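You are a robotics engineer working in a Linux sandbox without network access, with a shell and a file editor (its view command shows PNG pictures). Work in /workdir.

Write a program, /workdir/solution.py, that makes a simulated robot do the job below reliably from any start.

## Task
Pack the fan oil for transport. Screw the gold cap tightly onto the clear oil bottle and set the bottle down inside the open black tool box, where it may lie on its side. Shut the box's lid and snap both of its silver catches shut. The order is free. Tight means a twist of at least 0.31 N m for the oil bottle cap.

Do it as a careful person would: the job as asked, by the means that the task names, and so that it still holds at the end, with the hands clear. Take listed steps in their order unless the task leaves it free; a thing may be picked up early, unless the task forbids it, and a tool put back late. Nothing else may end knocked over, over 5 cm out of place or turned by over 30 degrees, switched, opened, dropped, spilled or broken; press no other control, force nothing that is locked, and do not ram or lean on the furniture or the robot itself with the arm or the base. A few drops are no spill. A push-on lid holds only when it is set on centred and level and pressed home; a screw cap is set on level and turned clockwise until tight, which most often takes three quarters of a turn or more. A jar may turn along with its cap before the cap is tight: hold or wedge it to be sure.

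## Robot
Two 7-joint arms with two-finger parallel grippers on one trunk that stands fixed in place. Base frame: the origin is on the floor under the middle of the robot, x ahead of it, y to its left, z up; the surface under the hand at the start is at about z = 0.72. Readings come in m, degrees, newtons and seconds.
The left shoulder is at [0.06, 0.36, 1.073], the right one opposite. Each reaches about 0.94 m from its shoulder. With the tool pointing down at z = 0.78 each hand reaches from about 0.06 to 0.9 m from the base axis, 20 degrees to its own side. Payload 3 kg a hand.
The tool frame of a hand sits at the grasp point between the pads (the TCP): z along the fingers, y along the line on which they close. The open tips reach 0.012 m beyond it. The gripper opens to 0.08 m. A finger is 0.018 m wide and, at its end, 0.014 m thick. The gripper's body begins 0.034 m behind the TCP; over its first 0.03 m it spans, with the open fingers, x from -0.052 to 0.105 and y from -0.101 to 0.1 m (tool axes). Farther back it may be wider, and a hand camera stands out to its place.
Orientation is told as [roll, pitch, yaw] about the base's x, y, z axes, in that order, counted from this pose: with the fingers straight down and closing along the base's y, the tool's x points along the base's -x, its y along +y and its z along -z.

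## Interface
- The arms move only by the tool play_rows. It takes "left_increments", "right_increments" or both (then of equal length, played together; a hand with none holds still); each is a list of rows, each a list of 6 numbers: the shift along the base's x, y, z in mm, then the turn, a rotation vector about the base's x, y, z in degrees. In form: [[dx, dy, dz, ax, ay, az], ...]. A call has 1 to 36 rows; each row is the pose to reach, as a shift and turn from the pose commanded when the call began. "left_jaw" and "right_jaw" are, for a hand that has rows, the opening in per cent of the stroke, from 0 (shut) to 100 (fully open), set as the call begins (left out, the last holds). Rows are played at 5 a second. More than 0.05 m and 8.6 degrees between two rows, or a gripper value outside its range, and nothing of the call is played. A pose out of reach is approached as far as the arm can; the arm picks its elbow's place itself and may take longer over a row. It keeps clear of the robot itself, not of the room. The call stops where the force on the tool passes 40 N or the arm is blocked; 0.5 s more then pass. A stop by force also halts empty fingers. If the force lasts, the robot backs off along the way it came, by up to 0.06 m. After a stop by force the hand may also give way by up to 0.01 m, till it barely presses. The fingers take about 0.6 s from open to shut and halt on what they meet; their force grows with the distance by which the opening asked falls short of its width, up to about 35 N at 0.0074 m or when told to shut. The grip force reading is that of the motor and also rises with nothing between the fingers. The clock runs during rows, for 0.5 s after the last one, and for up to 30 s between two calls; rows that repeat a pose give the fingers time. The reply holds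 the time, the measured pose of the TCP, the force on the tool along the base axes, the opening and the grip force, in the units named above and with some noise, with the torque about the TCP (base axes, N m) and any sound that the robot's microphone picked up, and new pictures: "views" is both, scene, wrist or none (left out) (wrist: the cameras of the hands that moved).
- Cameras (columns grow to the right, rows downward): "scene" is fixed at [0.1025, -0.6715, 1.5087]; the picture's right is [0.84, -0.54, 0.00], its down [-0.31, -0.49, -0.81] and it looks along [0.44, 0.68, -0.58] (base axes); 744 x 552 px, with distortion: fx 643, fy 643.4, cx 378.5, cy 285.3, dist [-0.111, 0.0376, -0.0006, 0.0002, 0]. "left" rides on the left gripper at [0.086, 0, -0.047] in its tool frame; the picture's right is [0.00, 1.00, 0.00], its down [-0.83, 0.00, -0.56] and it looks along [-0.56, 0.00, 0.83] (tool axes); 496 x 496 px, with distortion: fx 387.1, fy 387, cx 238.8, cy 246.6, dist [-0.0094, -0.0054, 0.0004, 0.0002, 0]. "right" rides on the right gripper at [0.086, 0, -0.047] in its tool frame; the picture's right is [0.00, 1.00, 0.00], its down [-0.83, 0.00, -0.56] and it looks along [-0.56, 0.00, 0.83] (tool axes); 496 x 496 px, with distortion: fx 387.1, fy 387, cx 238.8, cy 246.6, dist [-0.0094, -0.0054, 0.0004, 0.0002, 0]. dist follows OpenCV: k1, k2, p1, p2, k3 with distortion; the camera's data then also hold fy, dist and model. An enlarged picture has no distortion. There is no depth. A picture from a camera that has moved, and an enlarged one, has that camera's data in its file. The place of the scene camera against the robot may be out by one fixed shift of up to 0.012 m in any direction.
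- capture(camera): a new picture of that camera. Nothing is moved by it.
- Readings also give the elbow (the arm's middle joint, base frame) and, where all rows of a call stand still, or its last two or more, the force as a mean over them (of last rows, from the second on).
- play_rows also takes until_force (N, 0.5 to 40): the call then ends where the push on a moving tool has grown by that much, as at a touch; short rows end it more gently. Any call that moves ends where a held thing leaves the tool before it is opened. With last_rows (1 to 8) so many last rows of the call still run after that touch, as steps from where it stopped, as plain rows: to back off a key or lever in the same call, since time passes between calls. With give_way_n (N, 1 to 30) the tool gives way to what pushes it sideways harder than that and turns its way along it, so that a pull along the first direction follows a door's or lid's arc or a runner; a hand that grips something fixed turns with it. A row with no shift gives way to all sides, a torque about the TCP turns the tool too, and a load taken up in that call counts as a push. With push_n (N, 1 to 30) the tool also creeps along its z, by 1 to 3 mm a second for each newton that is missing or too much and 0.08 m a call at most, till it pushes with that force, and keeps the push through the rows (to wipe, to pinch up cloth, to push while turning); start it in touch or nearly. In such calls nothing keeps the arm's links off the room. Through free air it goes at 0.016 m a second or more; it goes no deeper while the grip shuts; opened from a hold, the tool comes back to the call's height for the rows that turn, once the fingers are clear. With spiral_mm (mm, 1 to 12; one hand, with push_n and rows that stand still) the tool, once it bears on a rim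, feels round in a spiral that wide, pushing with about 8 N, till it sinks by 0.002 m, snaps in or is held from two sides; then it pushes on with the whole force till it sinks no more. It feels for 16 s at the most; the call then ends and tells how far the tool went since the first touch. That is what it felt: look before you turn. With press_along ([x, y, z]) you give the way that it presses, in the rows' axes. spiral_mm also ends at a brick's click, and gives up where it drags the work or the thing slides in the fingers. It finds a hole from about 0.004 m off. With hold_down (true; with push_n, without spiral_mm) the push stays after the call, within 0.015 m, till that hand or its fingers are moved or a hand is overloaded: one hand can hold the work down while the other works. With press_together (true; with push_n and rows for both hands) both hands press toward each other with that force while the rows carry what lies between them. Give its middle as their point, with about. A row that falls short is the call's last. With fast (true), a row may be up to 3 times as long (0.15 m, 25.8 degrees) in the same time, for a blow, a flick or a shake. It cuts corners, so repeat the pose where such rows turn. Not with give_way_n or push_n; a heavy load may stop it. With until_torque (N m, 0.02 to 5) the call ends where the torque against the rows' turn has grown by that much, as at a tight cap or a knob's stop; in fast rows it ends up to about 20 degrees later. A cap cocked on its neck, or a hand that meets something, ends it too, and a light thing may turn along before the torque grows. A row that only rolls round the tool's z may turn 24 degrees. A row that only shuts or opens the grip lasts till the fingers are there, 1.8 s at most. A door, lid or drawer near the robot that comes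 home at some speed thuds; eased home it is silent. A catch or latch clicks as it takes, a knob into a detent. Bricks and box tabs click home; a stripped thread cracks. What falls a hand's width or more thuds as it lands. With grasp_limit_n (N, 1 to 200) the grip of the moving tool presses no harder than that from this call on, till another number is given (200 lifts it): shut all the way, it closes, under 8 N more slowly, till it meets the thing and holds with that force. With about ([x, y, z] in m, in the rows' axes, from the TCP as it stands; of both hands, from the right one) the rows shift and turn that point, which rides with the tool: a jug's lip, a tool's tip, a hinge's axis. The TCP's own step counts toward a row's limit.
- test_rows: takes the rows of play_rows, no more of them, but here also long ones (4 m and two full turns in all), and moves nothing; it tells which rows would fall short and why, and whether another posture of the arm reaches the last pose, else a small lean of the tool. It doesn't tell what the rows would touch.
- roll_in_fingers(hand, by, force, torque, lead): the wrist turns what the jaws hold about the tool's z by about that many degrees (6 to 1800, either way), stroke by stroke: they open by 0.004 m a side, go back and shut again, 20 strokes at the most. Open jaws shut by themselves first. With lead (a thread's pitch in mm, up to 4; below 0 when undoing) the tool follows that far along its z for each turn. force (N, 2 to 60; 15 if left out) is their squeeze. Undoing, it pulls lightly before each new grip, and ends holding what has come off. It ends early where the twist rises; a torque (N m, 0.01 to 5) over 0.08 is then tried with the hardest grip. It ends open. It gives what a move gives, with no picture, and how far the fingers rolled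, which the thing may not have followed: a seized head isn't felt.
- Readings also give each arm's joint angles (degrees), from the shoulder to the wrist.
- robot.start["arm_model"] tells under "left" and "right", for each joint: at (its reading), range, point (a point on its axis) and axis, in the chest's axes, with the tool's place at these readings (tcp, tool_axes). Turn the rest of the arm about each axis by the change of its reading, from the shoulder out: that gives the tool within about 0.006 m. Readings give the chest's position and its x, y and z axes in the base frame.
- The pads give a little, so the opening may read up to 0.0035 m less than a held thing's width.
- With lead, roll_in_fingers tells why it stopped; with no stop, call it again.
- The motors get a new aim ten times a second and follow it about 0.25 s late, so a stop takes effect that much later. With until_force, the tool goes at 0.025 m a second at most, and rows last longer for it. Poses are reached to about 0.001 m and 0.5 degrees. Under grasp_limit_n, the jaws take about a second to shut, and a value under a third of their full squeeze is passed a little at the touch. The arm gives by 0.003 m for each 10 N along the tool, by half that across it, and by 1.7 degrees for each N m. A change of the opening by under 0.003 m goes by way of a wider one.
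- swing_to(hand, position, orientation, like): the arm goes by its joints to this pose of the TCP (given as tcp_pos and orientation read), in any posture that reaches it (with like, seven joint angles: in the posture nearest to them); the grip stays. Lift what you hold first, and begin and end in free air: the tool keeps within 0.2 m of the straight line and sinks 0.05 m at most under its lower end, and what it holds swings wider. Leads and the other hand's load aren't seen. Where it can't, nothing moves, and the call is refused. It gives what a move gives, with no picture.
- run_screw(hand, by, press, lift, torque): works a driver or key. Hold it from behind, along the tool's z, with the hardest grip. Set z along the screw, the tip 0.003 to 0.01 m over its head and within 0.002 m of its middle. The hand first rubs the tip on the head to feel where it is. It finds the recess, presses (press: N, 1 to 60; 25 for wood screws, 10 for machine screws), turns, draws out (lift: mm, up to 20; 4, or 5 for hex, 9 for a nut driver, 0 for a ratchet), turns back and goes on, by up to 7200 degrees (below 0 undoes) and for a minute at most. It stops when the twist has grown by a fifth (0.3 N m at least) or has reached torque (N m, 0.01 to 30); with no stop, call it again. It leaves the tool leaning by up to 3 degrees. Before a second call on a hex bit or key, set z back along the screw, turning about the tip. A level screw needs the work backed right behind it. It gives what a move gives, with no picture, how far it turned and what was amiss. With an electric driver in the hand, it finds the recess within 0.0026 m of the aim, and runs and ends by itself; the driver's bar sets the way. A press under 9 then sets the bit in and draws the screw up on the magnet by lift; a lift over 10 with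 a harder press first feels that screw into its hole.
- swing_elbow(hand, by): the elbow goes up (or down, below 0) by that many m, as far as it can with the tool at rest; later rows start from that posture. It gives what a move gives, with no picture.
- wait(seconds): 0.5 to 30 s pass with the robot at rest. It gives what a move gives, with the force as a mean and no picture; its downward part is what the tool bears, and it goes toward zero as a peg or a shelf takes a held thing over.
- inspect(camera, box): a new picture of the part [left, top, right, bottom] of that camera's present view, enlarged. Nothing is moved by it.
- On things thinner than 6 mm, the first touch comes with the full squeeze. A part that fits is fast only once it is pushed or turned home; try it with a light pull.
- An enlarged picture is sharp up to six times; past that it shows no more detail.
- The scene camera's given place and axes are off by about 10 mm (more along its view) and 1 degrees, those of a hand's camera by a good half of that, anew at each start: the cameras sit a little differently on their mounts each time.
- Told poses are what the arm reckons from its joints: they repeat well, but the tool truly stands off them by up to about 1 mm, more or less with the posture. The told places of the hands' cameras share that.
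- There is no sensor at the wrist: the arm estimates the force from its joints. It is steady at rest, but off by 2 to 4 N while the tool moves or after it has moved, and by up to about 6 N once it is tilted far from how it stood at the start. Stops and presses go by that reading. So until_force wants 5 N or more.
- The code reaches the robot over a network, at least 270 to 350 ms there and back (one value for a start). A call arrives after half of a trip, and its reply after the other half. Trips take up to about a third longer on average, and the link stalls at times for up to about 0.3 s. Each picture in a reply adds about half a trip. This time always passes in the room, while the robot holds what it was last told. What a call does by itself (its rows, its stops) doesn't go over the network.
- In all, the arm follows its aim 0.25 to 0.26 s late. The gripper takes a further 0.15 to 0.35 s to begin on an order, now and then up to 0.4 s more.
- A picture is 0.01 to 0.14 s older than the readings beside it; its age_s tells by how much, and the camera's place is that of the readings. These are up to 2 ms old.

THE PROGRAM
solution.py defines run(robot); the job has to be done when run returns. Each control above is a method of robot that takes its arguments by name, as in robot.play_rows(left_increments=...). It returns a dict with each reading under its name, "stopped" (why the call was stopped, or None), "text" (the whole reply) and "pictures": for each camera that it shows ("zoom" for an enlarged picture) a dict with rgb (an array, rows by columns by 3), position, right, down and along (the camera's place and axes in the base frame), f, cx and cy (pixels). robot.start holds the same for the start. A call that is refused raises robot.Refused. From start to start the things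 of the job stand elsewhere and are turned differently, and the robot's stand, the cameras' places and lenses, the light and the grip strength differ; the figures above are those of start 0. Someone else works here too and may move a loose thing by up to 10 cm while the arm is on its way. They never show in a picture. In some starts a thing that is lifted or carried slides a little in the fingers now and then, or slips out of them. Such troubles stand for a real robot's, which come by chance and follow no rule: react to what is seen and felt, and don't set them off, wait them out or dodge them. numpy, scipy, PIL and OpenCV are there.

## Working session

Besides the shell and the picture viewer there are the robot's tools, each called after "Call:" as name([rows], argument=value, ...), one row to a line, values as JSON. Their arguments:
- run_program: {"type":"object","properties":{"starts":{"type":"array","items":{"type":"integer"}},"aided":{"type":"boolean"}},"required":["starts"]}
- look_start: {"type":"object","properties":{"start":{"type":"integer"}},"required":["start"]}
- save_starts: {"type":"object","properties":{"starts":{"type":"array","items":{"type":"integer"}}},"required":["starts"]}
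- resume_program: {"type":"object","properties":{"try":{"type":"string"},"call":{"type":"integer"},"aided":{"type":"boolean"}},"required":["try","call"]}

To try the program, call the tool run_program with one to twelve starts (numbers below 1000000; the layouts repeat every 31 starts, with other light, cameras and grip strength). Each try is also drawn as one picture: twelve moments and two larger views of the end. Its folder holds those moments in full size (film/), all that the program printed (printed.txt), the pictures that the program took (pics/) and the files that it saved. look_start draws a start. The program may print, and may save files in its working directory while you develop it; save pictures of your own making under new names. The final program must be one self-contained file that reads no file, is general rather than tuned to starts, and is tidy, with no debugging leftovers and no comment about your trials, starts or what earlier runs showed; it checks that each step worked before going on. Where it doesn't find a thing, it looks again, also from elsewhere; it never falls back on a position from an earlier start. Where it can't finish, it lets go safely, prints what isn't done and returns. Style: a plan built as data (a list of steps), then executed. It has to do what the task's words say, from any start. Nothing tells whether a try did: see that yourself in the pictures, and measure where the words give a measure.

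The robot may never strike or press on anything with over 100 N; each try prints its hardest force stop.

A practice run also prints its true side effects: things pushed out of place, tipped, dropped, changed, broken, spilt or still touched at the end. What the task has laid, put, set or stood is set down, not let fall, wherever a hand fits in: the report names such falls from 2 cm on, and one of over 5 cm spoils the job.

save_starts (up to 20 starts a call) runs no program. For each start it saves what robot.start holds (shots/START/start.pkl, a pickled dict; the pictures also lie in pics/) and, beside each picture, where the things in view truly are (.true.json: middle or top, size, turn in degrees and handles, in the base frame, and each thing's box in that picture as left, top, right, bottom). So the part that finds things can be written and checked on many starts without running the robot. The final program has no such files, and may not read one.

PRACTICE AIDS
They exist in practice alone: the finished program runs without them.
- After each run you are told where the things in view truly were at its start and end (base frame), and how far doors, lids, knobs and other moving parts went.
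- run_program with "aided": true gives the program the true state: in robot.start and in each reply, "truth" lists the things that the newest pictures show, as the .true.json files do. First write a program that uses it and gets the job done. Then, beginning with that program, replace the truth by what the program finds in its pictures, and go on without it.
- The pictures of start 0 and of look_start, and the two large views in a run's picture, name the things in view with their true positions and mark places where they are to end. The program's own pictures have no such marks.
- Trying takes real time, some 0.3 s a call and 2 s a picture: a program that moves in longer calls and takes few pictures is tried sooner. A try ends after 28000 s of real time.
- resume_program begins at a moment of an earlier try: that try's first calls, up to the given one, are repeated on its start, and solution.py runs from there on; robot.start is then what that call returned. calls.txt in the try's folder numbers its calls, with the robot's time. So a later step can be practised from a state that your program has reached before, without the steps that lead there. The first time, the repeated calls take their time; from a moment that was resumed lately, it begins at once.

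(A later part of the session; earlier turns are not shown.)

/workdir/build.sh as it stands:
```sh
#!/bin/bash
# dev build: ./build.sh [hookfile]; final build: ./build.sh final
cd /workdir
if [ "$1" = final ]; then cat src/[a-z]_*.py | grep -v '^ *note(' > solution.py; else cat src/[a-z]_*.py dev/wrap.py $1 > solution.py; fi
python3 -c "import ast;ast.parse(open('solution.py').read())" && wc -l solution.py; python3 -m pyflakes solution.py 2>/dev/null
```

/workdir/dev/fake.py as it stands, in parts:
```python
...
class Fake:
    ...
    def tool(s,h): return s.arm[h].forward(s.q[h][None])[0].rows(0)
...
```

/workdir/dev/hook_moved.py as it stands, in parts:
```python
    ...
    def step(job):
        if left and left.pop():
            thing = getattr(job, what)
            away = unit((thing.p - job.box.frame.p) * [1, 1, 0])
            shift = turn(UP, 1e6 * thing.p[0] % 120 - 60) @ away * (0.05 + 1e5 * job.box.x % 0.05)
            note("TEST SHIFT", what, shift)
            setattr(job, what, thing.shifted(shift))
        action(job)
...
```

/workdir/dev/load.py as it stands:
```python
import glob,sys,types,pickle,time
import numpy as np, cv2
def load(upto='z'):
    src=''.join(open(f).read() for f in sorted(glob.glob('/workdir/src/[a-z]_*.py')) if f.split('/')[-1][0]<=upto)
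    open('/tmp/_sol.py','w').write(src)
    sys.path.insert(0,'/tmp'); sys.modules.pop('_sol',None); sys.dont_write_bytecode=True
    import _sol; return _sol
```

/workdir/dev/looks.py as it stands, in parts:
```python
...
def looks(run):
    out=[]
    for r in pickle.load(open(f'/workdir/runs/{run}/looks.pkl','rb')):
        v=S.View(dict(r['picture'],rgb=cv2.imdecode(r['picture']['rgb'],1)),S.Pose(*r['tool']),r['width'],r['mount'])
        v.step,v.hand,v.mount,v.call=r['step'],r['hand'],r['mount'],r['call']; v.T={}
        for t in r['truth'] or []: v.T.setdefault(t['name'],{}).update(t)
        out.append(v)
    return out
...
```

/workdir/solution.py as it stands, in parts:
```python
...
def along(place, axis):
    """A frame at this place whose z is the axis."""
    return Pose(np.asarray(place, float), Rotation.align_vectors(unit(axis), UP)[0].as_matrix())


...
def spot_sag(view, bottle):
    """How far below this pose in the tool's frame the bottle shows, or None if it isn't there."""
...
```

```bash
cd /workdir/dev; python3 t_rel.py 039; for d in ../runs/039_*; do echo $d; grep -n -i "shows bottle\|TROUBLE\|fell short\|twists" $d/printed.txt | cut -c1-260; ls $d; done; cat out.sh; cat t_rel.py
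```

```text
039_start1574 [('scr', 68), ('pic', 186), ('tig', 158)] [242, 28] ['0.46']
039_start2001 [('scr', 98), ('pic', 215), ('tig', 188)] [243, 27] ['0.46']
039_start2002 [('scr', 122), ('pic', 239), ('tig', 211)] [243, 28] ['0.59']
039_start575145 [('scr', 317), ('pic', 74), ('tig', 47)] [243, 27] ['0.53']
../runs/039_start1574
calls.txt
film
film.png
looks.pkl
out.txt
pics
printed.txt
solution.py
../runs/039_start2001
calls.txt
film
film.png
looks.pkl
out.txt
pics
printed.txt
solution.py
../runs/039_start2002
calls.txt
film
film.png
looks.pkl
out.txt
pics
printed.txt
solution.py
../runs/039_start575145
calls.txt
film
film.png
looks.pkl
out.txt
pics
printed.txt
solution.py
#!/bin/bash
# out.sh RUN_DIR [from-pattern]
grep -E "^ *[0-9]+\.[0-9] |Error|Trouble" /workdir/runs/$1/out.txt | grep -v -E "look [0-9] " | sed -E 's/ ?(tlid=105.0|[rl]tch=60.1)//g; s/ +/ /g' | awk -v p="${2:-.}" '$0~p{f=1} f' | cut -c1-${3:-190}
import sys,glob,pickle,os,re
for pre in sys.argv[1:]:
  for d in sorted(glob.glob(f'/workdir/runs/{pre}*')):
    out=[]
    for r in pickle.load(open(d+'/looks.pkl','rb')):
        T={t['name']:t for t in r['truth'] or []}
        if 'oil bottle cap' in T and 'oil bottle' in T and r['step'].startswith(('screw','pick up the b','tighten','stand')):
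            x=(r['step'][:3],int((T['oil bottle cap']['yaw']-T['oil bottle']['yaw'])%360))
            if not out or abs(out[-1][1]-x[1])>1: out.append(x)
    print(os.path.basename(d),out,[(a[1]-b[1])%360 for a,b in zip(out,out[1:])],re.findall(r'twist of (\S+)',open(d+'/printed.txt').read()))
```

```bash
cd /workdir; cat src/a_head.py; cat dev/wrap.py
```

```text
"""Pack the fan oil: cap the bottle, stand it in the tool box, shut the lid, snap the catches.

The left hand starts the cap on the standing bottle. The right hand lifts the bottle by its
cap and tightens it while the left hand holds the body, then stands it in the box. The lid is
lowered between open fingers and each catch is pushed up until it clicks.

Units are metres, degrees and newtons; places are in the base frame unless said otherwise.
"""
import contextlib
import heapq
import itertools
import warnings
from dataclasses import dataclass, replace
from functools import cached_property, partial
from operator import itemgetter
from typing import Callable, NamedTuple

import cv2
import numpy as np
from scipy import ndimage
from scipy.optimize import least_squares
from scipy.spatial.transform import Rotation

# ---------------------------------------------------------------- sizes

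HANDS = ("left", "right")
UP = np.array([0.0, 0.0, 1.0])
TABLE_Z = 0.72
TABLE_AREA = ((0.28, 1.0), (-0.65, 0.7))      # x and y between which things are looked for
MAP_STEP = 0.005

JAW_STROKE = 0.08
FINGER_HALF_WIDTH = 0.009

CAP_RADIUS, CAP_HEIGHT = 0.0123, 0.024
BOTTLE_RADIUS, BOTTLE_HEIGHT = 0.0195, 0.133
BOTTLE_PROFILE = ((0.0175, 0.0), (0.0195, 0.003), (0.0195, 0.098), (0.0175, 0.104))
RING_RADIUS, RING_HEIGHT = 0.0123, 0.110      # the gold ring at the foot of the neck
NECK_RADIUS = 0.0105
THREAD_HEIGHT = 0.1155                        # of the cap's rim where the thread begins
CAP_ON_BOTTLE = 0.125                         # the height of the cap's middle when it is screwed down
TIGHT_TORQUE = 0.31

BOX_HALF_LENGTH, BOX_HALF_WIDTH, BOX_HEIGHT = 0.2, 0.105, 0.123
BOX_FLOOR = 0.004
LID_THICKNESS, LID_OPEN = 0.056, 105.0
CATCH_PLACES = (-0.112, 0.112)                # along the box's front
CATCH_PIVOT = (0.108, 0.103)                  # before the box's middle, above the table
CATCH_LENGTH, CATCH_HALF_WIDTH = 0.048, 0.023

# ---------------------------------------------------------------- geometry

FINGERS_DOWN = np.diag([-1.0, 1.0, -1.0])


class Pose(NamedTuple):
    """A place and three axes (the columns of R)."""
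    p: np.ndarray
    R: np.ndarray

    def __matmul__(self, inner):
        """A pose that is given in this frame, in the base frame."""
        return Pose(self.to_base(inner.p), self.R @ inner.R)

    def rows(self, index):
        return Pose(self.p[index], self.R[index])

    def shifted(self, shift):
        return Pose(self.p + shift, self.R)

    def to_base(self, points):
        return self.p + np.asarray(points) @ self.R.T

    def from_base(self, points):
        return (np.asarray(points) - self.p) @ self.R


def unit(v):
    return v / np.maximum(np.linalg.norm(v, axis=-1, keepdims=True), 1e-12)


def turn(axis, degrees):
    return Rotation.from_rotvec(unit(np.asarray(axis, float)) * degrees, degrees=True).as_matrix()


def turn_between(before, after):
    """The rotation vector, in degrees about the base axes, from one set of axes to another."""
    return Rotation.from_matrix(after @ before.swapaxes(-1, -2)).as_rotvec(degrees=True)


def heading(degrees):
    return turn(UP, degrees)[:, 0]


def bearing(v):
    return float(np.degrees(np.arctan2(v[1], v[0])))


def level_distance(a, b):
    return np.linalg.norm((a - b)[..., :2], axis=-1)


def above(place, height):
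    """The point at this height over a place on the table."""
    return np.array([place[0], place[1], TABLE_Z + height])


def pointing_down(yaw, lean=0.0):
    """Tool axes whose camera looks toward yaw; a lean swings the tips toward the camera."""
    return turn(UP, yaw) @ turn([0, 1, 0], lean) @ FINGERS_DOWN


def between(start, end, step, angle):
    """Poses evenly spread along the straight way from start (left out) to end."""
    shift, twist = end.p - start.p, turn_between(start.R, end.R)
    count = int(np.ceil(max(np.linalg.norm(shift, axis=-1).max() / step,
                            np.linalg.norm(twist, axis=-1).max() / angle, 1)))
    return [Pose(start.p + shift * t, Rotation.from_rotvec(twist * t, degrees=True).as_matrix() @ start.R)
            for t in np.arange(1, count + 1) / count]


def through(poses, step=0.02, angle=8.0):
    """The way through these poses, without the first, in short steps."""
    return [pose for a, b in zip(poses, poses[1:]) for pose in between(a, b, step, angle)]


def revolved(profile, count=48):
    """Points on the surface of revolution about z with these (radius, height) pairs."""
    a = np.linspace(0, 2 * np.pi, count, endpoint=False)
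    return np.vstack([np.c_[r * np.cos(a), r * np.sin(a), np.full(count, z)] for r, z in profile])


def grid(area, step):
    """The points of a level grid, as an array of rows (x) by columns (y) by 3, at z = 0."""
    x, y = np.meshgrid(*(np.arange(lo, hi + step / 2, step) for lo, hi in area), indexing="ij")
    return np.stack([x, y, np.zeros_like(x)], -1)


def around(place, reach):
    return [(middle - reach, middle + reach) for middle in place[:2]]


def best_of(points, score):
    index = np.unravel_index(np.argmax(score), score.shape)
    return points[index], float(score[index])


class Block(NamedTuple):
    """A solid cuboid between two corners of a frame, grown all round by a radius."""
    frame: Pose
    low: tuple
    high: tuple
    radius: float = 0.0

    def corners(self):
        ends = zip(np.array(self.low) - self.radius, np.array(self.high) + self.radius)
        return self.frame.to_base(list(itertools.product(*ends)))

    def balls(self):
        """Rows of centre and radius of balls that fill the block."""
        sides = [np.linspace(low, high, int(np.ceil((high - low) / 0.025)) + 1)
                 for low, high in zip(self.low, self.high)]
        centres = self.frame.to_base(list(itertools.product(*sides)))
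        return np.c_[centres, np.full(len(centres), self.radius)]

    def distance(self, points):
        local = self.frame.from_base(points)
        x, y, z = np.moveaxis(np.maximum(np.array(self.low) - local, local - np.array(self.high)), -1, 0)
        outside = np.sqrt(np.maximum(x, 0) ** 2 + np.maximum(y, 0) ** 2 + np.maximum(z, 0) ** 2)
        return outside + np.minimum(np.maximum(np.maximum(x, y), z), 0) - self.radius


def along(place, axis):
    """A frame at this place whose z is the axis."""
    return Pose(np.asarray(place, float), Rotation.align_vectors(unit(axis), UP)[0].as_matrix())


def capsule(start, end, radius):
    return Block(along(start, end - start), (0, 0, 0), (0, 0, np.linalg.norm(end - start)), radius)


@dataclass(frozen=True)
class ToolBox:
    """The box's frame has x along its length and y toward its hinge; the lid's is on the hinge."""
    x: float
    y: float
    yaw: float
    lid: float = LID_OPEN

    @cached_property
    def frame(self):
        return Pose(above((self.x, self.y), 0), turn(UP, self.yaw))

    @cached_property
    def lid_frame(self):
        hinge = self.frame.to_base([0, BOX_HALF_WIDTH + 0.001, BOX_HEIGHT + 0.001])
        return Pose(hinge, self.frame.R @ turn([1, 0, 0], -self.lid))

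    def moved(self, along, across, turned):
        x, y, _ = self.frame.to_base([along, across, 0])
        return ToolBox(x, y, self.yaw + turned, self.lid)

    def holds(self, point):
        return self.body_block().distance(above(point, BOX_HEIGHT / 2)) < -0.008

    def standing(self, place):
        """The pose of a bottle that stands at this place, in the box or on the table."""
        return along(above(place, BOX_FLOOR * self.holds(place)), UP)

    def catch_frame(self, place):
        """On a catch's pivot, with y pointing away from the box."""
        pivot = self.frame.to_base([place, -CATCH_PIVOT[0], CATCH_PIVOT[1]])
        return Pose(pivot, turn(UP, self.yaw + 180))

    def body_block(self):
        return Block(self.frame, (-BOX_HALF_LENGTH, -BOX_HALF_WIDTH, 0),
                     (BOX_HALF_LENGTH, BOX_HALF_WIDTH, BOX_HEIGHT))

    def wall_blocks(self):
        """The four walls, and the floor with the tools that lie on it."""
        x, y = BOX_HALF_LENGTH - 0.003, BOX_HALF_WIDTH - 0.003
        walls = [((-x, s * y, 0), (x, s * y, BOX_HEIGHT - 0.003)) for s in (-1, 1)]
        walls += [((s * x, -y, 0), (s * x, y, BOX_HEIGHT - 0.003)) for s in (-1, 1)]
        return [Block(self.frame, low, high, 0.003) for low, high in (*walls, ((-x, -y, 0), (x, y, 0.09)))]

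    def lid_blocks(self):
        r, width = 0.008, 2 * BOX_HALF_WIDTH + 0.001
        shell = Block(self.lid_frame, (r - BOX_HALF_LENGTH, r - width, r),
                      (BOX_HALF_LENGTH - r, -r, LID_THICKNESS - r), r)
        ledge = Block(self.lid_frame, (-0.135, -width - 0.006, 0), (0.135, -width, 0.02))
        handle = Block(self.lid_frame, (-0.08, -0.12, 0.05), (0.08, -0.092, 0.087))
        return [shell, ledge, handle]

    def catch_blocks(self):
        return [Block(self.catch_frame(place), (-CATCH_HALF_WIDTH, 0, -0.008),
                      (CATCH_HALF_WIDTH, CATCH_LENGTH, 0.024)) for place in CATCH_PLACES]

    def blocks(self):
        return [*self.wall_blocks(), *self.lid_blocks(), *self.catch_blocks()]

    def hulls(self):
        """Sets of points whose convex hulls are the dark of the box's opening and of its lid."""
        hulls = [self.frame.to_base(OPENING_POINTS), self.lid_frame.to_base(LID_POINTS)]
        return hulls if self.lid else [np.vstack(hulls)]


def box_shell(profile, corner=0.013):
    """Points round the box's plan whose corners have these (radius, height) pairs."""
    middles = np.array([[sx * (BOX_HALF_LENGTH - corner), sy * (BOX_HALF_WIDTH - corner), 0]
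                        for sx in (-1, 1) for sy in (-1, 1)])
    return (middles[:, None] + revolved(profile, 8)).reshape(-1, 3)


OPENING_POINTS = box_shell(((0.01, BOX_HEIGHT - 0.001),))
LID_POINTS = box_shell(((0.01, 0.001), (0.01, LID_THICKNESS - 0.01), (0.007, LID_THICKNESS - 0.004),
                        (0.001, LID_THICKNESS - 0.001))) - [0, BOX_HALF_WIDTH + 0.001, 0]




# ---- development recorder (not part of the final program)
import pickle as _pickle, sys as _sys, time as _time, traceback as _tb
np.set_printoptions(precision=4, suppress=True, linewidth=200)
_log, _state = [], {"step": "", "t": 0.0}


def _fmt(x):
    if isinstance(x, (float, np.floating)): return f"{x:.4g}"
    if isinstance(x, ToolBox): return f"Box({x.x:.4f},{x.y:.4f},{x.yaw:.1f},{x.lid})"
    if isinstance(x, (list, tuple)): return "[" + ",".join(map(_fmt, x)) + "]"
    return str(x)


def note(*a):
    if len(a) == 1 and str(a[0]) == "": return
    if str(a[0]) == "STEP": _state["step"] = a[1]
    print(f"{_state['t']:6.1f}", *map(_fmt, a), file=_state["out"], flush=True)


def truth(reply):
    return " ".join(f"{t['name'][-6:]}{t['centre']}y{t.get('yaw')}t{t.get('tilt')}" for t in reply.get("truth") or [] if t["name"].startswith("oil bottle")) + \
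           " ".join(f" {t['name'][:1]}{t['name'][-3:]}={t['now']}" for t in reply.get("truth") or [] if "tool box" in t["name"] and "now" in t)


def yaws(robot):
    if not robot.start.get("truth"): return ""
    T = {t["name"]: t for t in robot.capture(camera="right").get("truth") or []}
    try: return (T["oil bottle cap"]["yaw"] - T["oil bottle"]["yaw"]) % 360
    except Exception: return "?"


class _Recorder:
    def __init__(self, robot):
        self._robot, self.start, self.Refused, self.last, self.n = robot, robot.start, robot.Refused, None, 0

    def __getattr__(self, name):
        def call(**k):
            self.n += 1
            r = self.last = getattr(self._robot, name)(**k)
            _state["t"] = r.get("time", _state["t"])
            if r.get("stopped") or r.get("heard"): note("  !", self.n, str(r.get("stopped"))[11:75], r.get("heard") or "")
            if name == "swing_to":
                d = np.abs(np.array(r[k["hand"] + "_joint angles"]) - k["like"]).max()
                if d > 5: note("  ! posture off", self.n, d, np.round(k["like"]), r[k["hand"] + "_joint angles"])
            if "out of reach" in r.get("text", ""): note("  ! reach", self.n, k.get("hand", ""))
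            return r
        return call


_look, _run = Hand.look, run


def _logged_look(self):
    view = _look(self)
    picture = dict(view.picture, rgb=cv2.imencode(".png", view.rgb)[1])
    _log.append(dict(step=_state["step"], t=_state["t"], hand=self.name, picture=picture, tool=tuple(view.tool), width=view.width,
                     mount=self.mount.copy(), truth=self.robot.last.get("truth"), call=self.robot.n))
    note("  look", len(_log) - 1, "call", self.robot.n, self.name[0], view.tool.p, view.width, truth(self.robot.last))
    return view


Hand.look = _logged_look


def run(robot):
    _state["out"] = open("out.txt", "w")
    try:
        _run(_Recorder(robot))
    except Exception as e:
        _tb.print_exc(file=_state["out"]); print("FAILED in", _state["step"], repr(e))
    note("END cpu", _time.process_time())
    _pickle.dump(_log, open("looks.pkl", "wb"))
```

```bash
cd /workdir/dev; for d in ../runs/039_*; do echo $d; grep -n -i "shows bottle\|TROUBLE\|fell short\|twists\|  ! " $d/out.txt | cut -c1-230; done; grep -n "def spot_sag" -A28 ../src/b_vision.py
```

```text
../runs/039_start1574
6:  20.0   ! posture off 12 11.41 [ 42.   3.  -2.  90.   0.  87. 100.] [31.5,3.2,9,89.6,-0.7,87.4,100.4]
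12:  42.1   ! posture off 25 8.411 [32. -4.  3. 98.  0. 86. 95.] [24,-4,10.8,98.4,0.7,85.5,94.8]
56: 114.7   ! 62 row 8 (left hand): the force on the tool changed by as much as w 
58: 118.9   ! 65 row 5 (left hand): the force on the tool changed by as much as w 
60: 123.0   ! 68 row 5 (left hand): the force on the tool changed by as much as w 
62: 128.0   ! 71 row 10 (left hand): the force on the tool changed by as much as  
85: 203.3 shows bottle 0.8281 [ 0.0003  0.001  -0.0021]
90: 211.0 shows bottle 0.8203 [-0.      0.0007 -0.0018]
91: 251.3 twists [0.   0.06 0.11 0.33 0.36 0.21 0.55 0.49 0.52 0.42 0.27 0.36 0.64 0.38 0.26 0.29 0.6 ]
97: 279.2   ! 146 row 3 (right hand): the force on the tool changed by as much as  
98: 280.6   ! 147 row 2 (right hand): the force on the tool changed by as much as  
110: 325.3   ! 165  thud
117: 364.7   ! 182  click
123: 389.0   ! 194  click
../runs/039_start2001
6:  19.4   ! posture off 12 11.31 [ 42.   3.  -2.  90.   0.  87. 100.] [31.5,3.1,8.9,89.9,-0.5,87.2,100.6]
12:  40.8   ! posture off 25 8.036 [32. -4.  3. 98.  0. 86. 95.] [24.4,-3.9,10.3,98.2,0.6,85.6,94.7]
58: 106.7   ! 61 row 8 (left hand): the force on the tool changed by as much as w 
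60: 110.8   ! 64 row 5 (left hand): the force on the tool changed by as much as w 
62: 116.9   ! 68 row 10 (left hand): the force on the tool changed by as much as  
85: 190.8 shows bottle 0.7778 [-0.0003 -0.0001  0.0003]
90: 198.5 shows bottle 0.7883 [0.0001 0.     0.0007]
91: 233.9 twists [0.   0.15 0.31 0.34 0.48 0.44 0.44 0.52 0.27 0.52 0.52 0.24 0.38 0.6 ]
97: 263.2   ! 136 row 3 (right hand): the force on the tool changed by as much as  
98: 264.6   ! 137 row 2 (right hand): the force on the tool changed by as much as  
102: 274.0   ! posture off 142 18.45 [ 18.  -2.  -1. 100.  -0.  82.  77.] [36.1,-2.5,-19,100.6,-0.6,81.6,77]
104: 280.1   ! posture off 145 9.482 [ -9.  -5.  -1. 103.  -0.  81. -71.] [0,-4.8,-10.4,103.4,-0.6,81.3,-70.3]
112: 308.4   ! 155  thud
113: 313.5   ! posture off 158 6.308 [ 18.  -2.  -1. 100.  -0.  82.  77.] [24.1,-2.1,-7.3,100.3,-0.2,81.7,76.9]
115: 318.6   ! posture off 160 8.41 [ -9.  -5.  -1. 103.  -0.  81. -71.] [-1,-4.6,-9.3,103.1,-0.7,81.5,-70]
121: 344.7   ! 170  click
127: 368.1   ! 181  click
../runs/039_start2002
6:  19.7   ! posture off 12 10.61 [ 42.   3.  -2.  90.   0.  87. 100.] [32.2,3,8.2,89.9,-0.4,87.2,100.5]
12:  40.8   ! posture off 25 7.922 [32. -4.  3. 98.  0. 86. 95.] [24.5,-3.9,10.2,98.2,0.8,85.6,94.6]
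58: 104.3   ! 59 row 9 (left hand): the force on the tool changed by as much as w 
60: 108.3   ! 62 row 5 (left hand): the force on the tool changed by as much as w 
62: 112.2   ! 65 row 5 (left hand): the force on the tool changed by as much as w 
64: 118.2   ! 70 row 5 (left hand): the force on the tool changed by as much as w 
66: 122.3   ! 73 row 5 (left hand): the force on the tool changed by as much as w 
68: 126.0   ! 76 row 5 (left hand): the force on the tool changed by as much as w 
70: 130.0   ! 79 row 5 (left hand): the force on the tool changed by as much as w 
72: 133.8   ! 82 row 5 (left hand): the force on the tool changed by as much as w 
74: 137.7   ! 85 row 5 (left hand): the force on the tool changed by as much as w 
76: 142.8   ! 88 row 10 (left hand): the force on the tool changed by as much as  
99: 218.2 shows bottle 0.8049 [ 0.0003 -0.0002  0.001 ]
104: 225.1 shows bottle 0.8443 [-0.0002  0.0003  0.0004]
105: 258.7 twists [0.   0.12 0.3  0.44 0.49 0.59 0.68 0.63 0.59 0.49 0.53 0.59 0.61]
111: 287.1   ! 157 row 4 (right hand): the force on the tool changed by as much as  
112: 288.5   ! 158 row 2 (right hand): the force on the tool changed by as much as  
124: 333.9   ! 176  thud
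131: 370.2   ! 192  click
137: 396.2   ! 204  click
141: 404.1   ! posture off 208 8.558 [  9.  -5.   1. 100.  14.  91.  70.] [0.1,-5.5,9.6,99.9,14.8,90.7,69.1]
../runs/039_start575145
6:  20.4   ! posture off 12 10.72 [ 42.   3.  -2.  90.   0.  87. 100.] [32.1,3.1,8.3,89.8,-0.5,87.2,100.3]
12:  42.2   ! posture off 25 7.597 [32. -4.  3. 98.  0. 86. 95.] [24.8,-4,9.9,98.4,0.8,85.4,94.5]
57: 107.9   ! 60 row 9 (left hand): the force on the tool changed by as much as w 
59: 111.9   ! 63 row 5 (left hand): the force on the tool changed by as much as w 
61: 120.2   ! 69 row 11 (left hand): the force on the tool changed by as much as  
84: 197.6 shows bottle 0.8808 [0.0003 0.0003 0.0001]
89: 203.8 shows bottle 0.8859 [0.0005 0.0002 0.0002]
90: 238.7 twists [0.   0.16 0.4  0.48 0.54 0.52 0.42 0.3  0.58 0.62 0.68 0.44 0.3  0.6 ]
92: 246.9   ! posture off 137 5.241 [ -9.   1.   2. 122.  43.  89. -82.] [-3.6,0.7,-2.9,122.3,42.9,89.2,-82.2]
97: 265.8   ! 142 row 4 (right hand): the force on the tool changed by as much as  
98: 267.1   ! 143 row 2 (right hand): the force on the tool changed by as much as  
110: 308.2   ! 160  thud
117: 338.6   ! 172  click
123: 353.0   ! 178  click
443:def spot_sag(view, bottle):
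444-    """How far below this pose in the tool's frame the bottle shows, or None if it isn't there."""
445-    points = (view.tool @ bottle).to_base(BODY_POINTS)
446-    shift, share = fit_outline([view], lambda v: [points + v], np.zeros(3), [0.001] * 3, [BODY_LOOK],
447-                               (30, 16, 8, 4, 3))
448-    note("shows bottle", share, shift)
449-    return -shift[2] if share > 0.5 and np.linalg.norm(shift) < 0.035 else None
450-
451-
```

```bash
cd /workdir/dev; ls -d ../runs/*1574*; for d in ../runs/*1574*; do echo $d; grep -n -i "shows bottle\|TROUBLE" $d/out.txt | cut -c1-200; done; cat t_hang.py
```

```text
../runs/026_start1574
../runs/039_start1574
../runs/026_start1574
90: 225.5 TROUBLE the right hand lost what it held 
122: 317.8 shows bottle 0.7308 [ 0.0002 -0.0019 -0.0204]
../runs/039_start1574
85: 203.3 shows bottle 0.8281 [ 0.0003  0.001  -0.0021]
90: 211.0 shows bottle 0.8203 [-0.      0.0007 -0.0018]
from looks import *
import glob,os
sh=[]; S.note=lambda *a:sh.append(a[1]*(np.linalg.norm(a[2])<0.03)); pos=[];neg=[]
for d in sorted(glob.glob('/workdir/runs/02[6]*_start*')+glob.glob('/workdir/runs/03[245]*_start*')):
    for v in looks(os.path.basename(d)):
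        if v.step.startswith('tighten') and v.hand=='right' and v.tool.p[2]<1.2: S.spot_slide(v,v.tool@S.along(0.125*S.UP,-S.UP)); pos.append(sh[-1])
        elif v.step.startswith(('pick up the cap','see that','snap')): S.spot_slide(v,v.tool@S.along(0.125*S.UP,-S.UP)); neg.append(sh[-1])
print(len(pos),np.sort(pos)[:8].round(2),len(neg),np.sort(neg)[-8:].round(2))
```

```bash
cd /workdir; cat src/d_hand.py src/e_ways.py; sed -n 312,362p src/f_job.py
```

```text
# ---------------------------------------------------------------- moving a hand

class Trouble(Exception):
    """A step's check failed."""


def require(condition, otherwise):
    if not condition:
        raise Trouble(otherwise)


class Hand:
    """One arm with its gripper and camera."""

    def __init__(self, robot, name):
        self.robot, self.name, self.reply = robot, name, robot.start
        self.arm = Arm(robot.start, name)
        self.side = np.sign(self.arm.points[0][1])
        self.mount = np.zeros(6)
        self.load = None        # the cap, or the bottle held by its cap, as a block in the tool's frame
        self.taken_at = None    # the tool's pose where it took the load
        self.variety = 0.0      # grows with each trouble, so that other ways get their turn
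        self.chance = np.random.default_rng(0)
        parked = Pose(np.array([0.42, 0.42 * self.side, 1.25]), pointing_down(0))
        self.home = self.plan([Option([parked])], FIXTURES).first

    @property
    def pose(self):
        return tool_pose(self.reply, self.name)

    @property
    def posture(self):
        return np.array(self.reply[f"{self.name}_joint angles"])

    @property
    def width(self):
        return self.reply[f"{self.name}_width"]

    @property
    def parts(self):
        return GRIPPER + fingers(self.width) + ([self.load] if self.load else [])

    def holds(self, radius):
        return -0.004 < self.width - 2 * radius < 0.002

    def look(self):
        picture = self.robot.capture(camera=self.name)["pictures"][self.name]
        return View(picture, self.pose, self.width, self.mount)

    def plan(self, options, room, opening=None, **more):
        options = [Option(way, cost + self.variety * self.chance.random()) for way, cost in options]
        return self.arm.best_move(options, self.posture, room, self.width if opening is None else opening, **more)

    def take_in(self, reply):
        """Keeps a call's readings. Tells whether the call ran without a stop."""
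        self.reply = reply
        if self.load and (not self.holds(CAP_RADIUS) or "left the tool" in str(reply["stopped"])):
            self.load = None
            raise Trouble(f"the {self.name} hand lost what it held")
        return not reply["stopped"]

    def play(self, way, step=0.02, angle=7.0, **settings):
        """Moves the tool through the poses. Tells whether it went all the way without a stop."""
        poses = through([self.pose, *way], step, angle)
        while poses:
            start, part, poses = self.pose, poses[:36], poses[36:]
            rows = [np.r_[1000 * (pose.p - start.p), turn_between(start.R, pose.R)].tolist() for pose in part]
            if not self.take_in(self.robot.play_rows(**{f"{self.name}_increments": rows}, **settings)):
                return False
        return True

    def go(self, *way, **settings):
        """Moves the tool through free air."""
        arrived = self.play(way, **settings) and np.linalg.norm(self.pose.p - way[-1].p) < 0.005
        require(arrived, f"the {self.name} hand fell short ({self.reply['stopped'] or 'out of reach'})")

    def settle(self, pose, within=0.0003):
        """Moves the tool to a pose as exactly as it will go."""
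        for _ in range(4):
            self.go(pose)
            if level_distance(self.pose.p, pose.p) < within:
                break

    def touch(self, pose):
        """Moves the tool gently toward a pose. Tells whether something stopped it.

        The force reading can jump in free air, so a stop counts only if a second push gets no farther.
        """
        for _ in range(6):
            before = self.pose.p
            if self.play([pose], step=0.004, until_force=6):
                return False
            if np.linalg.norm(self.pose.p - before) < 0.002:
                break
        return True

    def grip(self, opening):
        if opening:
            self.load = None
        self.play([self.pose] * 2, **{f"{self.name}_jaw": 100 * opening / JAW_STROKE})

    def let_go(self):
        self.grip(min(self.width + SLACK, JAW_STROKE))

    def release(self, clear, ease=0.0005):
        """Takes the push off what the fingers hold, opens them and goes clear."""
        self.play([self.pose.shifted(ease * UP)])
        self.let_go()
        self.go(clear)

    def travel(self, posture, room):
        """Swings the arm to a posture, round what is in the room."""
        route = self.arm.route(self.posture, posture, self.home, room, self.parts)
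        require(route, f"the {self.name} arm has no clear way")
        for before, after in zip(route, route[1:]):
            swings = int(np.ceil(np.max(np.abs(after - before) / SWING)))
            for like in np.linspace(before, after, swings + 1)[1:]:
                tool = self.arm.forward(like[None])[0].rows(0)
                with warnings.catch_warnings():
                    warnings.simplefilter("ignore")     # a level tool has more than one set of angles
                    angles = Rotation.from_matrix(tool.R @ FINGERS_DOWN).as_euler("xyz", degrees=True)
                reply = self.robot.swing_to(hand=self.name, position=tool.p.tolist(),
                                            orientation=angles.tolist(), like=like.tolist())
                require(self.take_in(reply), f"the {self.name} arm was stopped on its way")


# ---------------------------------------------------------------- ways of the tool

YAWS = range(-180, 180, 15)
CAP_GRIP = 0.0055           # of the TCP over the cap's middle
SLACK = 0.024               # the fingers open this much wider than what they take
CAP_OPENING = 2 * CAP_RADIUS + SLACK
BODY_GRIP, NECK_GRIP = 0.062, 0.128     # of the TCP over the bottle's foot
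LOW_GRIP = 0.0195           # of the TCP over the table, on a thing that lies there
TWIST_STROKE = 108


def bottle_block(bottle, height=BOTTLE_HEIGHT):
    r = 0.012
    side = (BOTTLE_RADIUS - r) * 0.85
    return Block(bottle, (-side, -side, r), (side, side, height - r), r)


def cap_block(cap):
    return Block(cap, (0, 0, 0), (0, 0, 0), CAP_RADIUS + 0.002)


def turning_along(places, before, after, turns):
    """A way through the places on which the tool turns evenly between two sets of axes, and whole turns more."""
    places = np.vstack([np.linspace(a, b, 3, endpoint=False) for a, b in zip(places, places[1:])] + [places[-1]])
    gone = np.r_[0, np.cumsum(np.linalg.norm(np.diff(places, axis=0), axis=1) + 0.001)]
    twist = turn_between(before, after)
    return [Pose(place, turn(UP, 360 * turns * part) @ turn(twist, np.linalg.norm(twist) * part) @ before)
            for place, part in zip(places, gone / gone[-1])]


def without_halts(way):
    """The poses of a way after its first, less those that only repeat the next one."""
    return [pose for pose, after in zip(way[1:], way[2:]) if len(between(pose, after, 0.001, 2)) > 1] + way[-1:]


def strokes(place, size, rise=0.0):
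    """Clockwise turns of the upright tool at a place, which it comes down to and leaves by rise."""
    return [Option([Pose(place + height * UP, pointing_down(yaw - part * size))
                    for height, part in ((rise, 0), (0, 0), (0, 0.5), (0, 1), (rise, 1))], 60 / size)
            for yaw in YAWS]


def shifting_ways(grips, spots, turns=(0,)):
    """Ways that take a thing just over the table until its grip is at one of the first (place, cost) spots."""
    options = []
    for grip, (spot, cost), turned in itertools.product(grips, spots[:4], turns):
        end = Pose(np.array([*spot[:2], grip.p[2] + 0.006]), turn(UP, turned) @ grip.R)
        options.append(Option([grip.shifted(0.06 * UP), grip, grip.shifted(0.006 * UP), end, end.shifted(0.05 * UP)],
                              cost))
    return options


def raising_ways(foot, yaw, length, angle, spots):
    """Ways that take the cap, which is a length from a foot toward yaw, and turn that line up by an angle.

    The foot goes just over the table to one of the (place, cost) spots. The last pose is clear of the cap.
    """
    grips = [(0, lean) for lean in (20, 32, 40, 46)] + [(180, lean) for lean in (0, -10, -20)]
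    options = []
    for (facing, lean), swing, (spot, cost) in itertools.product(grips, range(-150, 151, 50), spots):
        grip = Pose(length * heading(yaw) + (TABLE_Z + LOW_GRIP - foot[2]) * UP, pointing_down(yaw + facing, lean))
        way = [Pose(foot + part * (spot - foot) + (0.008 + 0.02 * part * (1 - part)) * UP,
                    turn(UP, swing * part ** 2) @ turn(heading(yaw - 90), angle * part)) @ grip
               for part in np.linspace(0, 1, 7)]
        grip, clear = grip.shifted(foot), way[-1].shifted(-0.06 * way[-1].R[:, 2])
        options.append(Option([grip.shifted(0.07 * UP), grip, *way, clear], cost + abs(swing) / 300))
    return options


def level_grip(place, yaw):
    """The level tool that points toward yaw with its camera underneath."""
    return Pose(place, pointing_down(yaw, -90))


def lid_grip(place, inward, tilt, side, angle):
    """The tool in the lid's frame with open fingers over and under its edge; a tilt dips the tips.

    The upper finger reaches past the lid's round corner to pull it up. Once the lid falls by itself,
    its thin rim has to bear on the middle of the lower pad: behind the pad it would hook on.
    """
    ahead, dip = heading(inward), np.sin(np.radians(tilt))
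    R = turn(np.cross(UP, ahead), tilt) @ np.c_[np.cross(side * UP, ahead), side * UP, ahead]
    slack = 0.009 + 0.035 * max(-dip, 0)
    depth = max(0.008 * ramp(angle, 70, 90) - 0.044 * dip, slack * dip)
    return Pose(np.array([*place, 0]) + R @ [0, side * (JAW_STROKE / 2 - slack), depth], R)


def lid_ways(box, angles):
    """Ways that take the lid's edge between open fingers through these angles and draw out."""
    front, end = -2 * BOX_HALF_WIDTH - 0.001, BOX_HALF_LENGTH
    edges = [((x, front), 90) for x in (-0.165, -0.05, 0.05, 0.165)]
    edges += [((sign * end, y), 90 + 90 * sign) for sign in (-1, 1) for y in (-0.18, -0.145, -0.11)]
    frames = [replace(box, lid=angle).lid_frame for angle in angles]
    options = []
    for (place, inward), swing, first, last, side in itertools.product(
            edges, (-30, -15, 0, 15, 30), (-26, -14, 0, 14), (2, 14), (-1, 1)):
        tilts = np.interp(angles, (angles[-1], 70, angles[0]), (last, 2, first))
        way = [frame @ lid_grip(place, inward + swing, tilt, side, angle)
               for frame, angle, tilt in zip(frames, angles, tilts)]
        outside = [pose.shifted(-0.05 * pose.R[:, 2]) for pose in (way[0], way[-1])]
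        options.append(Option([outside[0], *way, outside[1]], abs(swing) / 150 + abs(first) / 100 - last / 200))
    return options


def catch_ways(frame, depth):
    """Ways that sweep a catch's lip up to the box with the side of the shut fingers."""
    sweep = [(0.063, 0.06), (0.061, -0.01), (0.05, -0.012), (0.045, 0.006), (0.04, 0.018), (0.034, 0.028),
             (0.028, 0.036), (0.022, 0.042), (depth, 0.045), (0.045, 0.06)]
    options = []
    for lean, rock, roll, twist, aside in itertools.product(
            (0, 8, 16, 25), (0, 18), (-60, -40, -20, 0, 20, 40, 60), (-14, 0, 14), (-0.012, 0, 0.012)):
        way = []
        for out, up in sweep:
            R = turn([0, 1, 0], roll) @ pointing_down(twist - 90, rock * ramp(out, 0.02, 0.06) - lean)
            way.append(frame @ Pose(np.array([aside, out, up]) + R @ [FINGER_HALF_WIDTH, 0, -0.003], R))
        awkward = abs(lean - 8) / 40 + rock / 60 + abs(roll) / 120 + abs(twist) / 40 + abs(aside) / 0.04
        options.append(Option(way, awkward))
    return options


    return swept(move.way)[-1, -1]


def make_room_at_cap(job, room=0.08):
    """Moves the open bottle aside, just over the table, if it stands this close to the cap. Tells whether it did."""
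    if level_distance(job.bottle.p, job.cap.p) > room:
        return False
    foot = above(sight(job, job.left, spot_ring, above(job.bottle.p, RING_HEIGHT)), 0)
    passing = min(0.045, level_distance(foot, job.cap.p) - 0.001)
    spots = [(place, cost) for place, cost in job.free_spots(foot + 0.05 * unit(job.box.frame.p - foot))
             if level_distance(place, job.cap.p) > room + 0.02
             and level_distance(np.linspace(foot, place), job.cap.p).min() > passing]
    grips = [Pose(foot + NECK_GRIP * UP, pointing_down(yaw)) for yaw in YAWS]
    job.bottle = None
    hand, move = plan_on_table(job, shifting_ways(grips, spots), NECK_RADIUS)
    job.bottle = job.box.standing(move_on_table(job, hand, move, NECK_RADIUS))
    note("stood", job.bottle.p)
    return True


def stand_cap_up(job):
    """Tips a cap that has fallen over, a quarter turn at a time, until it stands on its rim.

    Along its axis a lying cap has the outline of an upright one, so it is looked at from two sides.
    """
    for _ in range(6):
        cap = min((examine(job, job.left, spot_loose_cap, job.cap.p, 0.2, side) for side in (-35, 35)),
                  key=lambda cap: abs(cap.R[2, 2]))
        lying = abs(cap.R[2, 2]) < 0.5
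        if lying:
            cap = examine(job, job.left, partial(spot_loose_cap, lying=True), cap.p, 0.2, bearing(cap.R[:, 2]))
        job.cap = cap
        if cap.R[2, 2] > 0.5:
            return
        yaws = [bearing(cap.R[:, 2])] if lying else YAWS[::2]
        options = [option for yaw in yaws for option in raising_ways(cap.p, yaw, 0, 70, [(cap.p + 0.004 * UP, 0)])]
        hand, move = plan_on_table(job, options)
        if move:
            move_on_table(job, hand, move)
        elif not make_room_at_cap(job, 0.16):
            job.cap = along(draw_out(job, cap, 0, [0], CAP_RADIUS), UP)
    raise Trouble("the cap doesn't come to stand on its rim")


def pick_cap(job):
    hand = job.left
    hand.grip(CAP_OPENING)
    middle = sight(job, hand, spot_cap, job.cap.p, (0.07, 0.11, 0.15))
    grips = [(Pose(middle + CAP_GRIP * UP, pointing_down(yaw, lean)), lean)
             for yaw in YAWS for lean in (-20, -10, 0, 12, 24, 34)]
    options = [Option([grip.shifted(0.06 * UP), grip], abs(lean) / 40) for grip, lean in grips]
```

```bash
cd /workdir/dev; cat > t_sag.py <<'E'
from looks import *
S.note=lambda *a:print('   ',a[1:])
for v in looks('026_start1574'):
    if v.step.startswith('tighten') and v.hand=='right' and v.tool.p[2]<1.2:
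        print(v.step, v.tool.p, S.spot_sag(v,S.along(0.125*S.UP,-S.UP)))
E
python3 t_sag.py; cd ..; ./build.sh final; grep -n "note(\|truth\|_tb\b" solution.py; awk 'length>120' solution.py | wc -l
```

```text
    (0.7307692307692307, array([ 0.0015,  0.0011, -0.0204]))
tighten the cap [0.6122 0.093  0.9526] 0.020352904641137155
1818 solution.py
0
```

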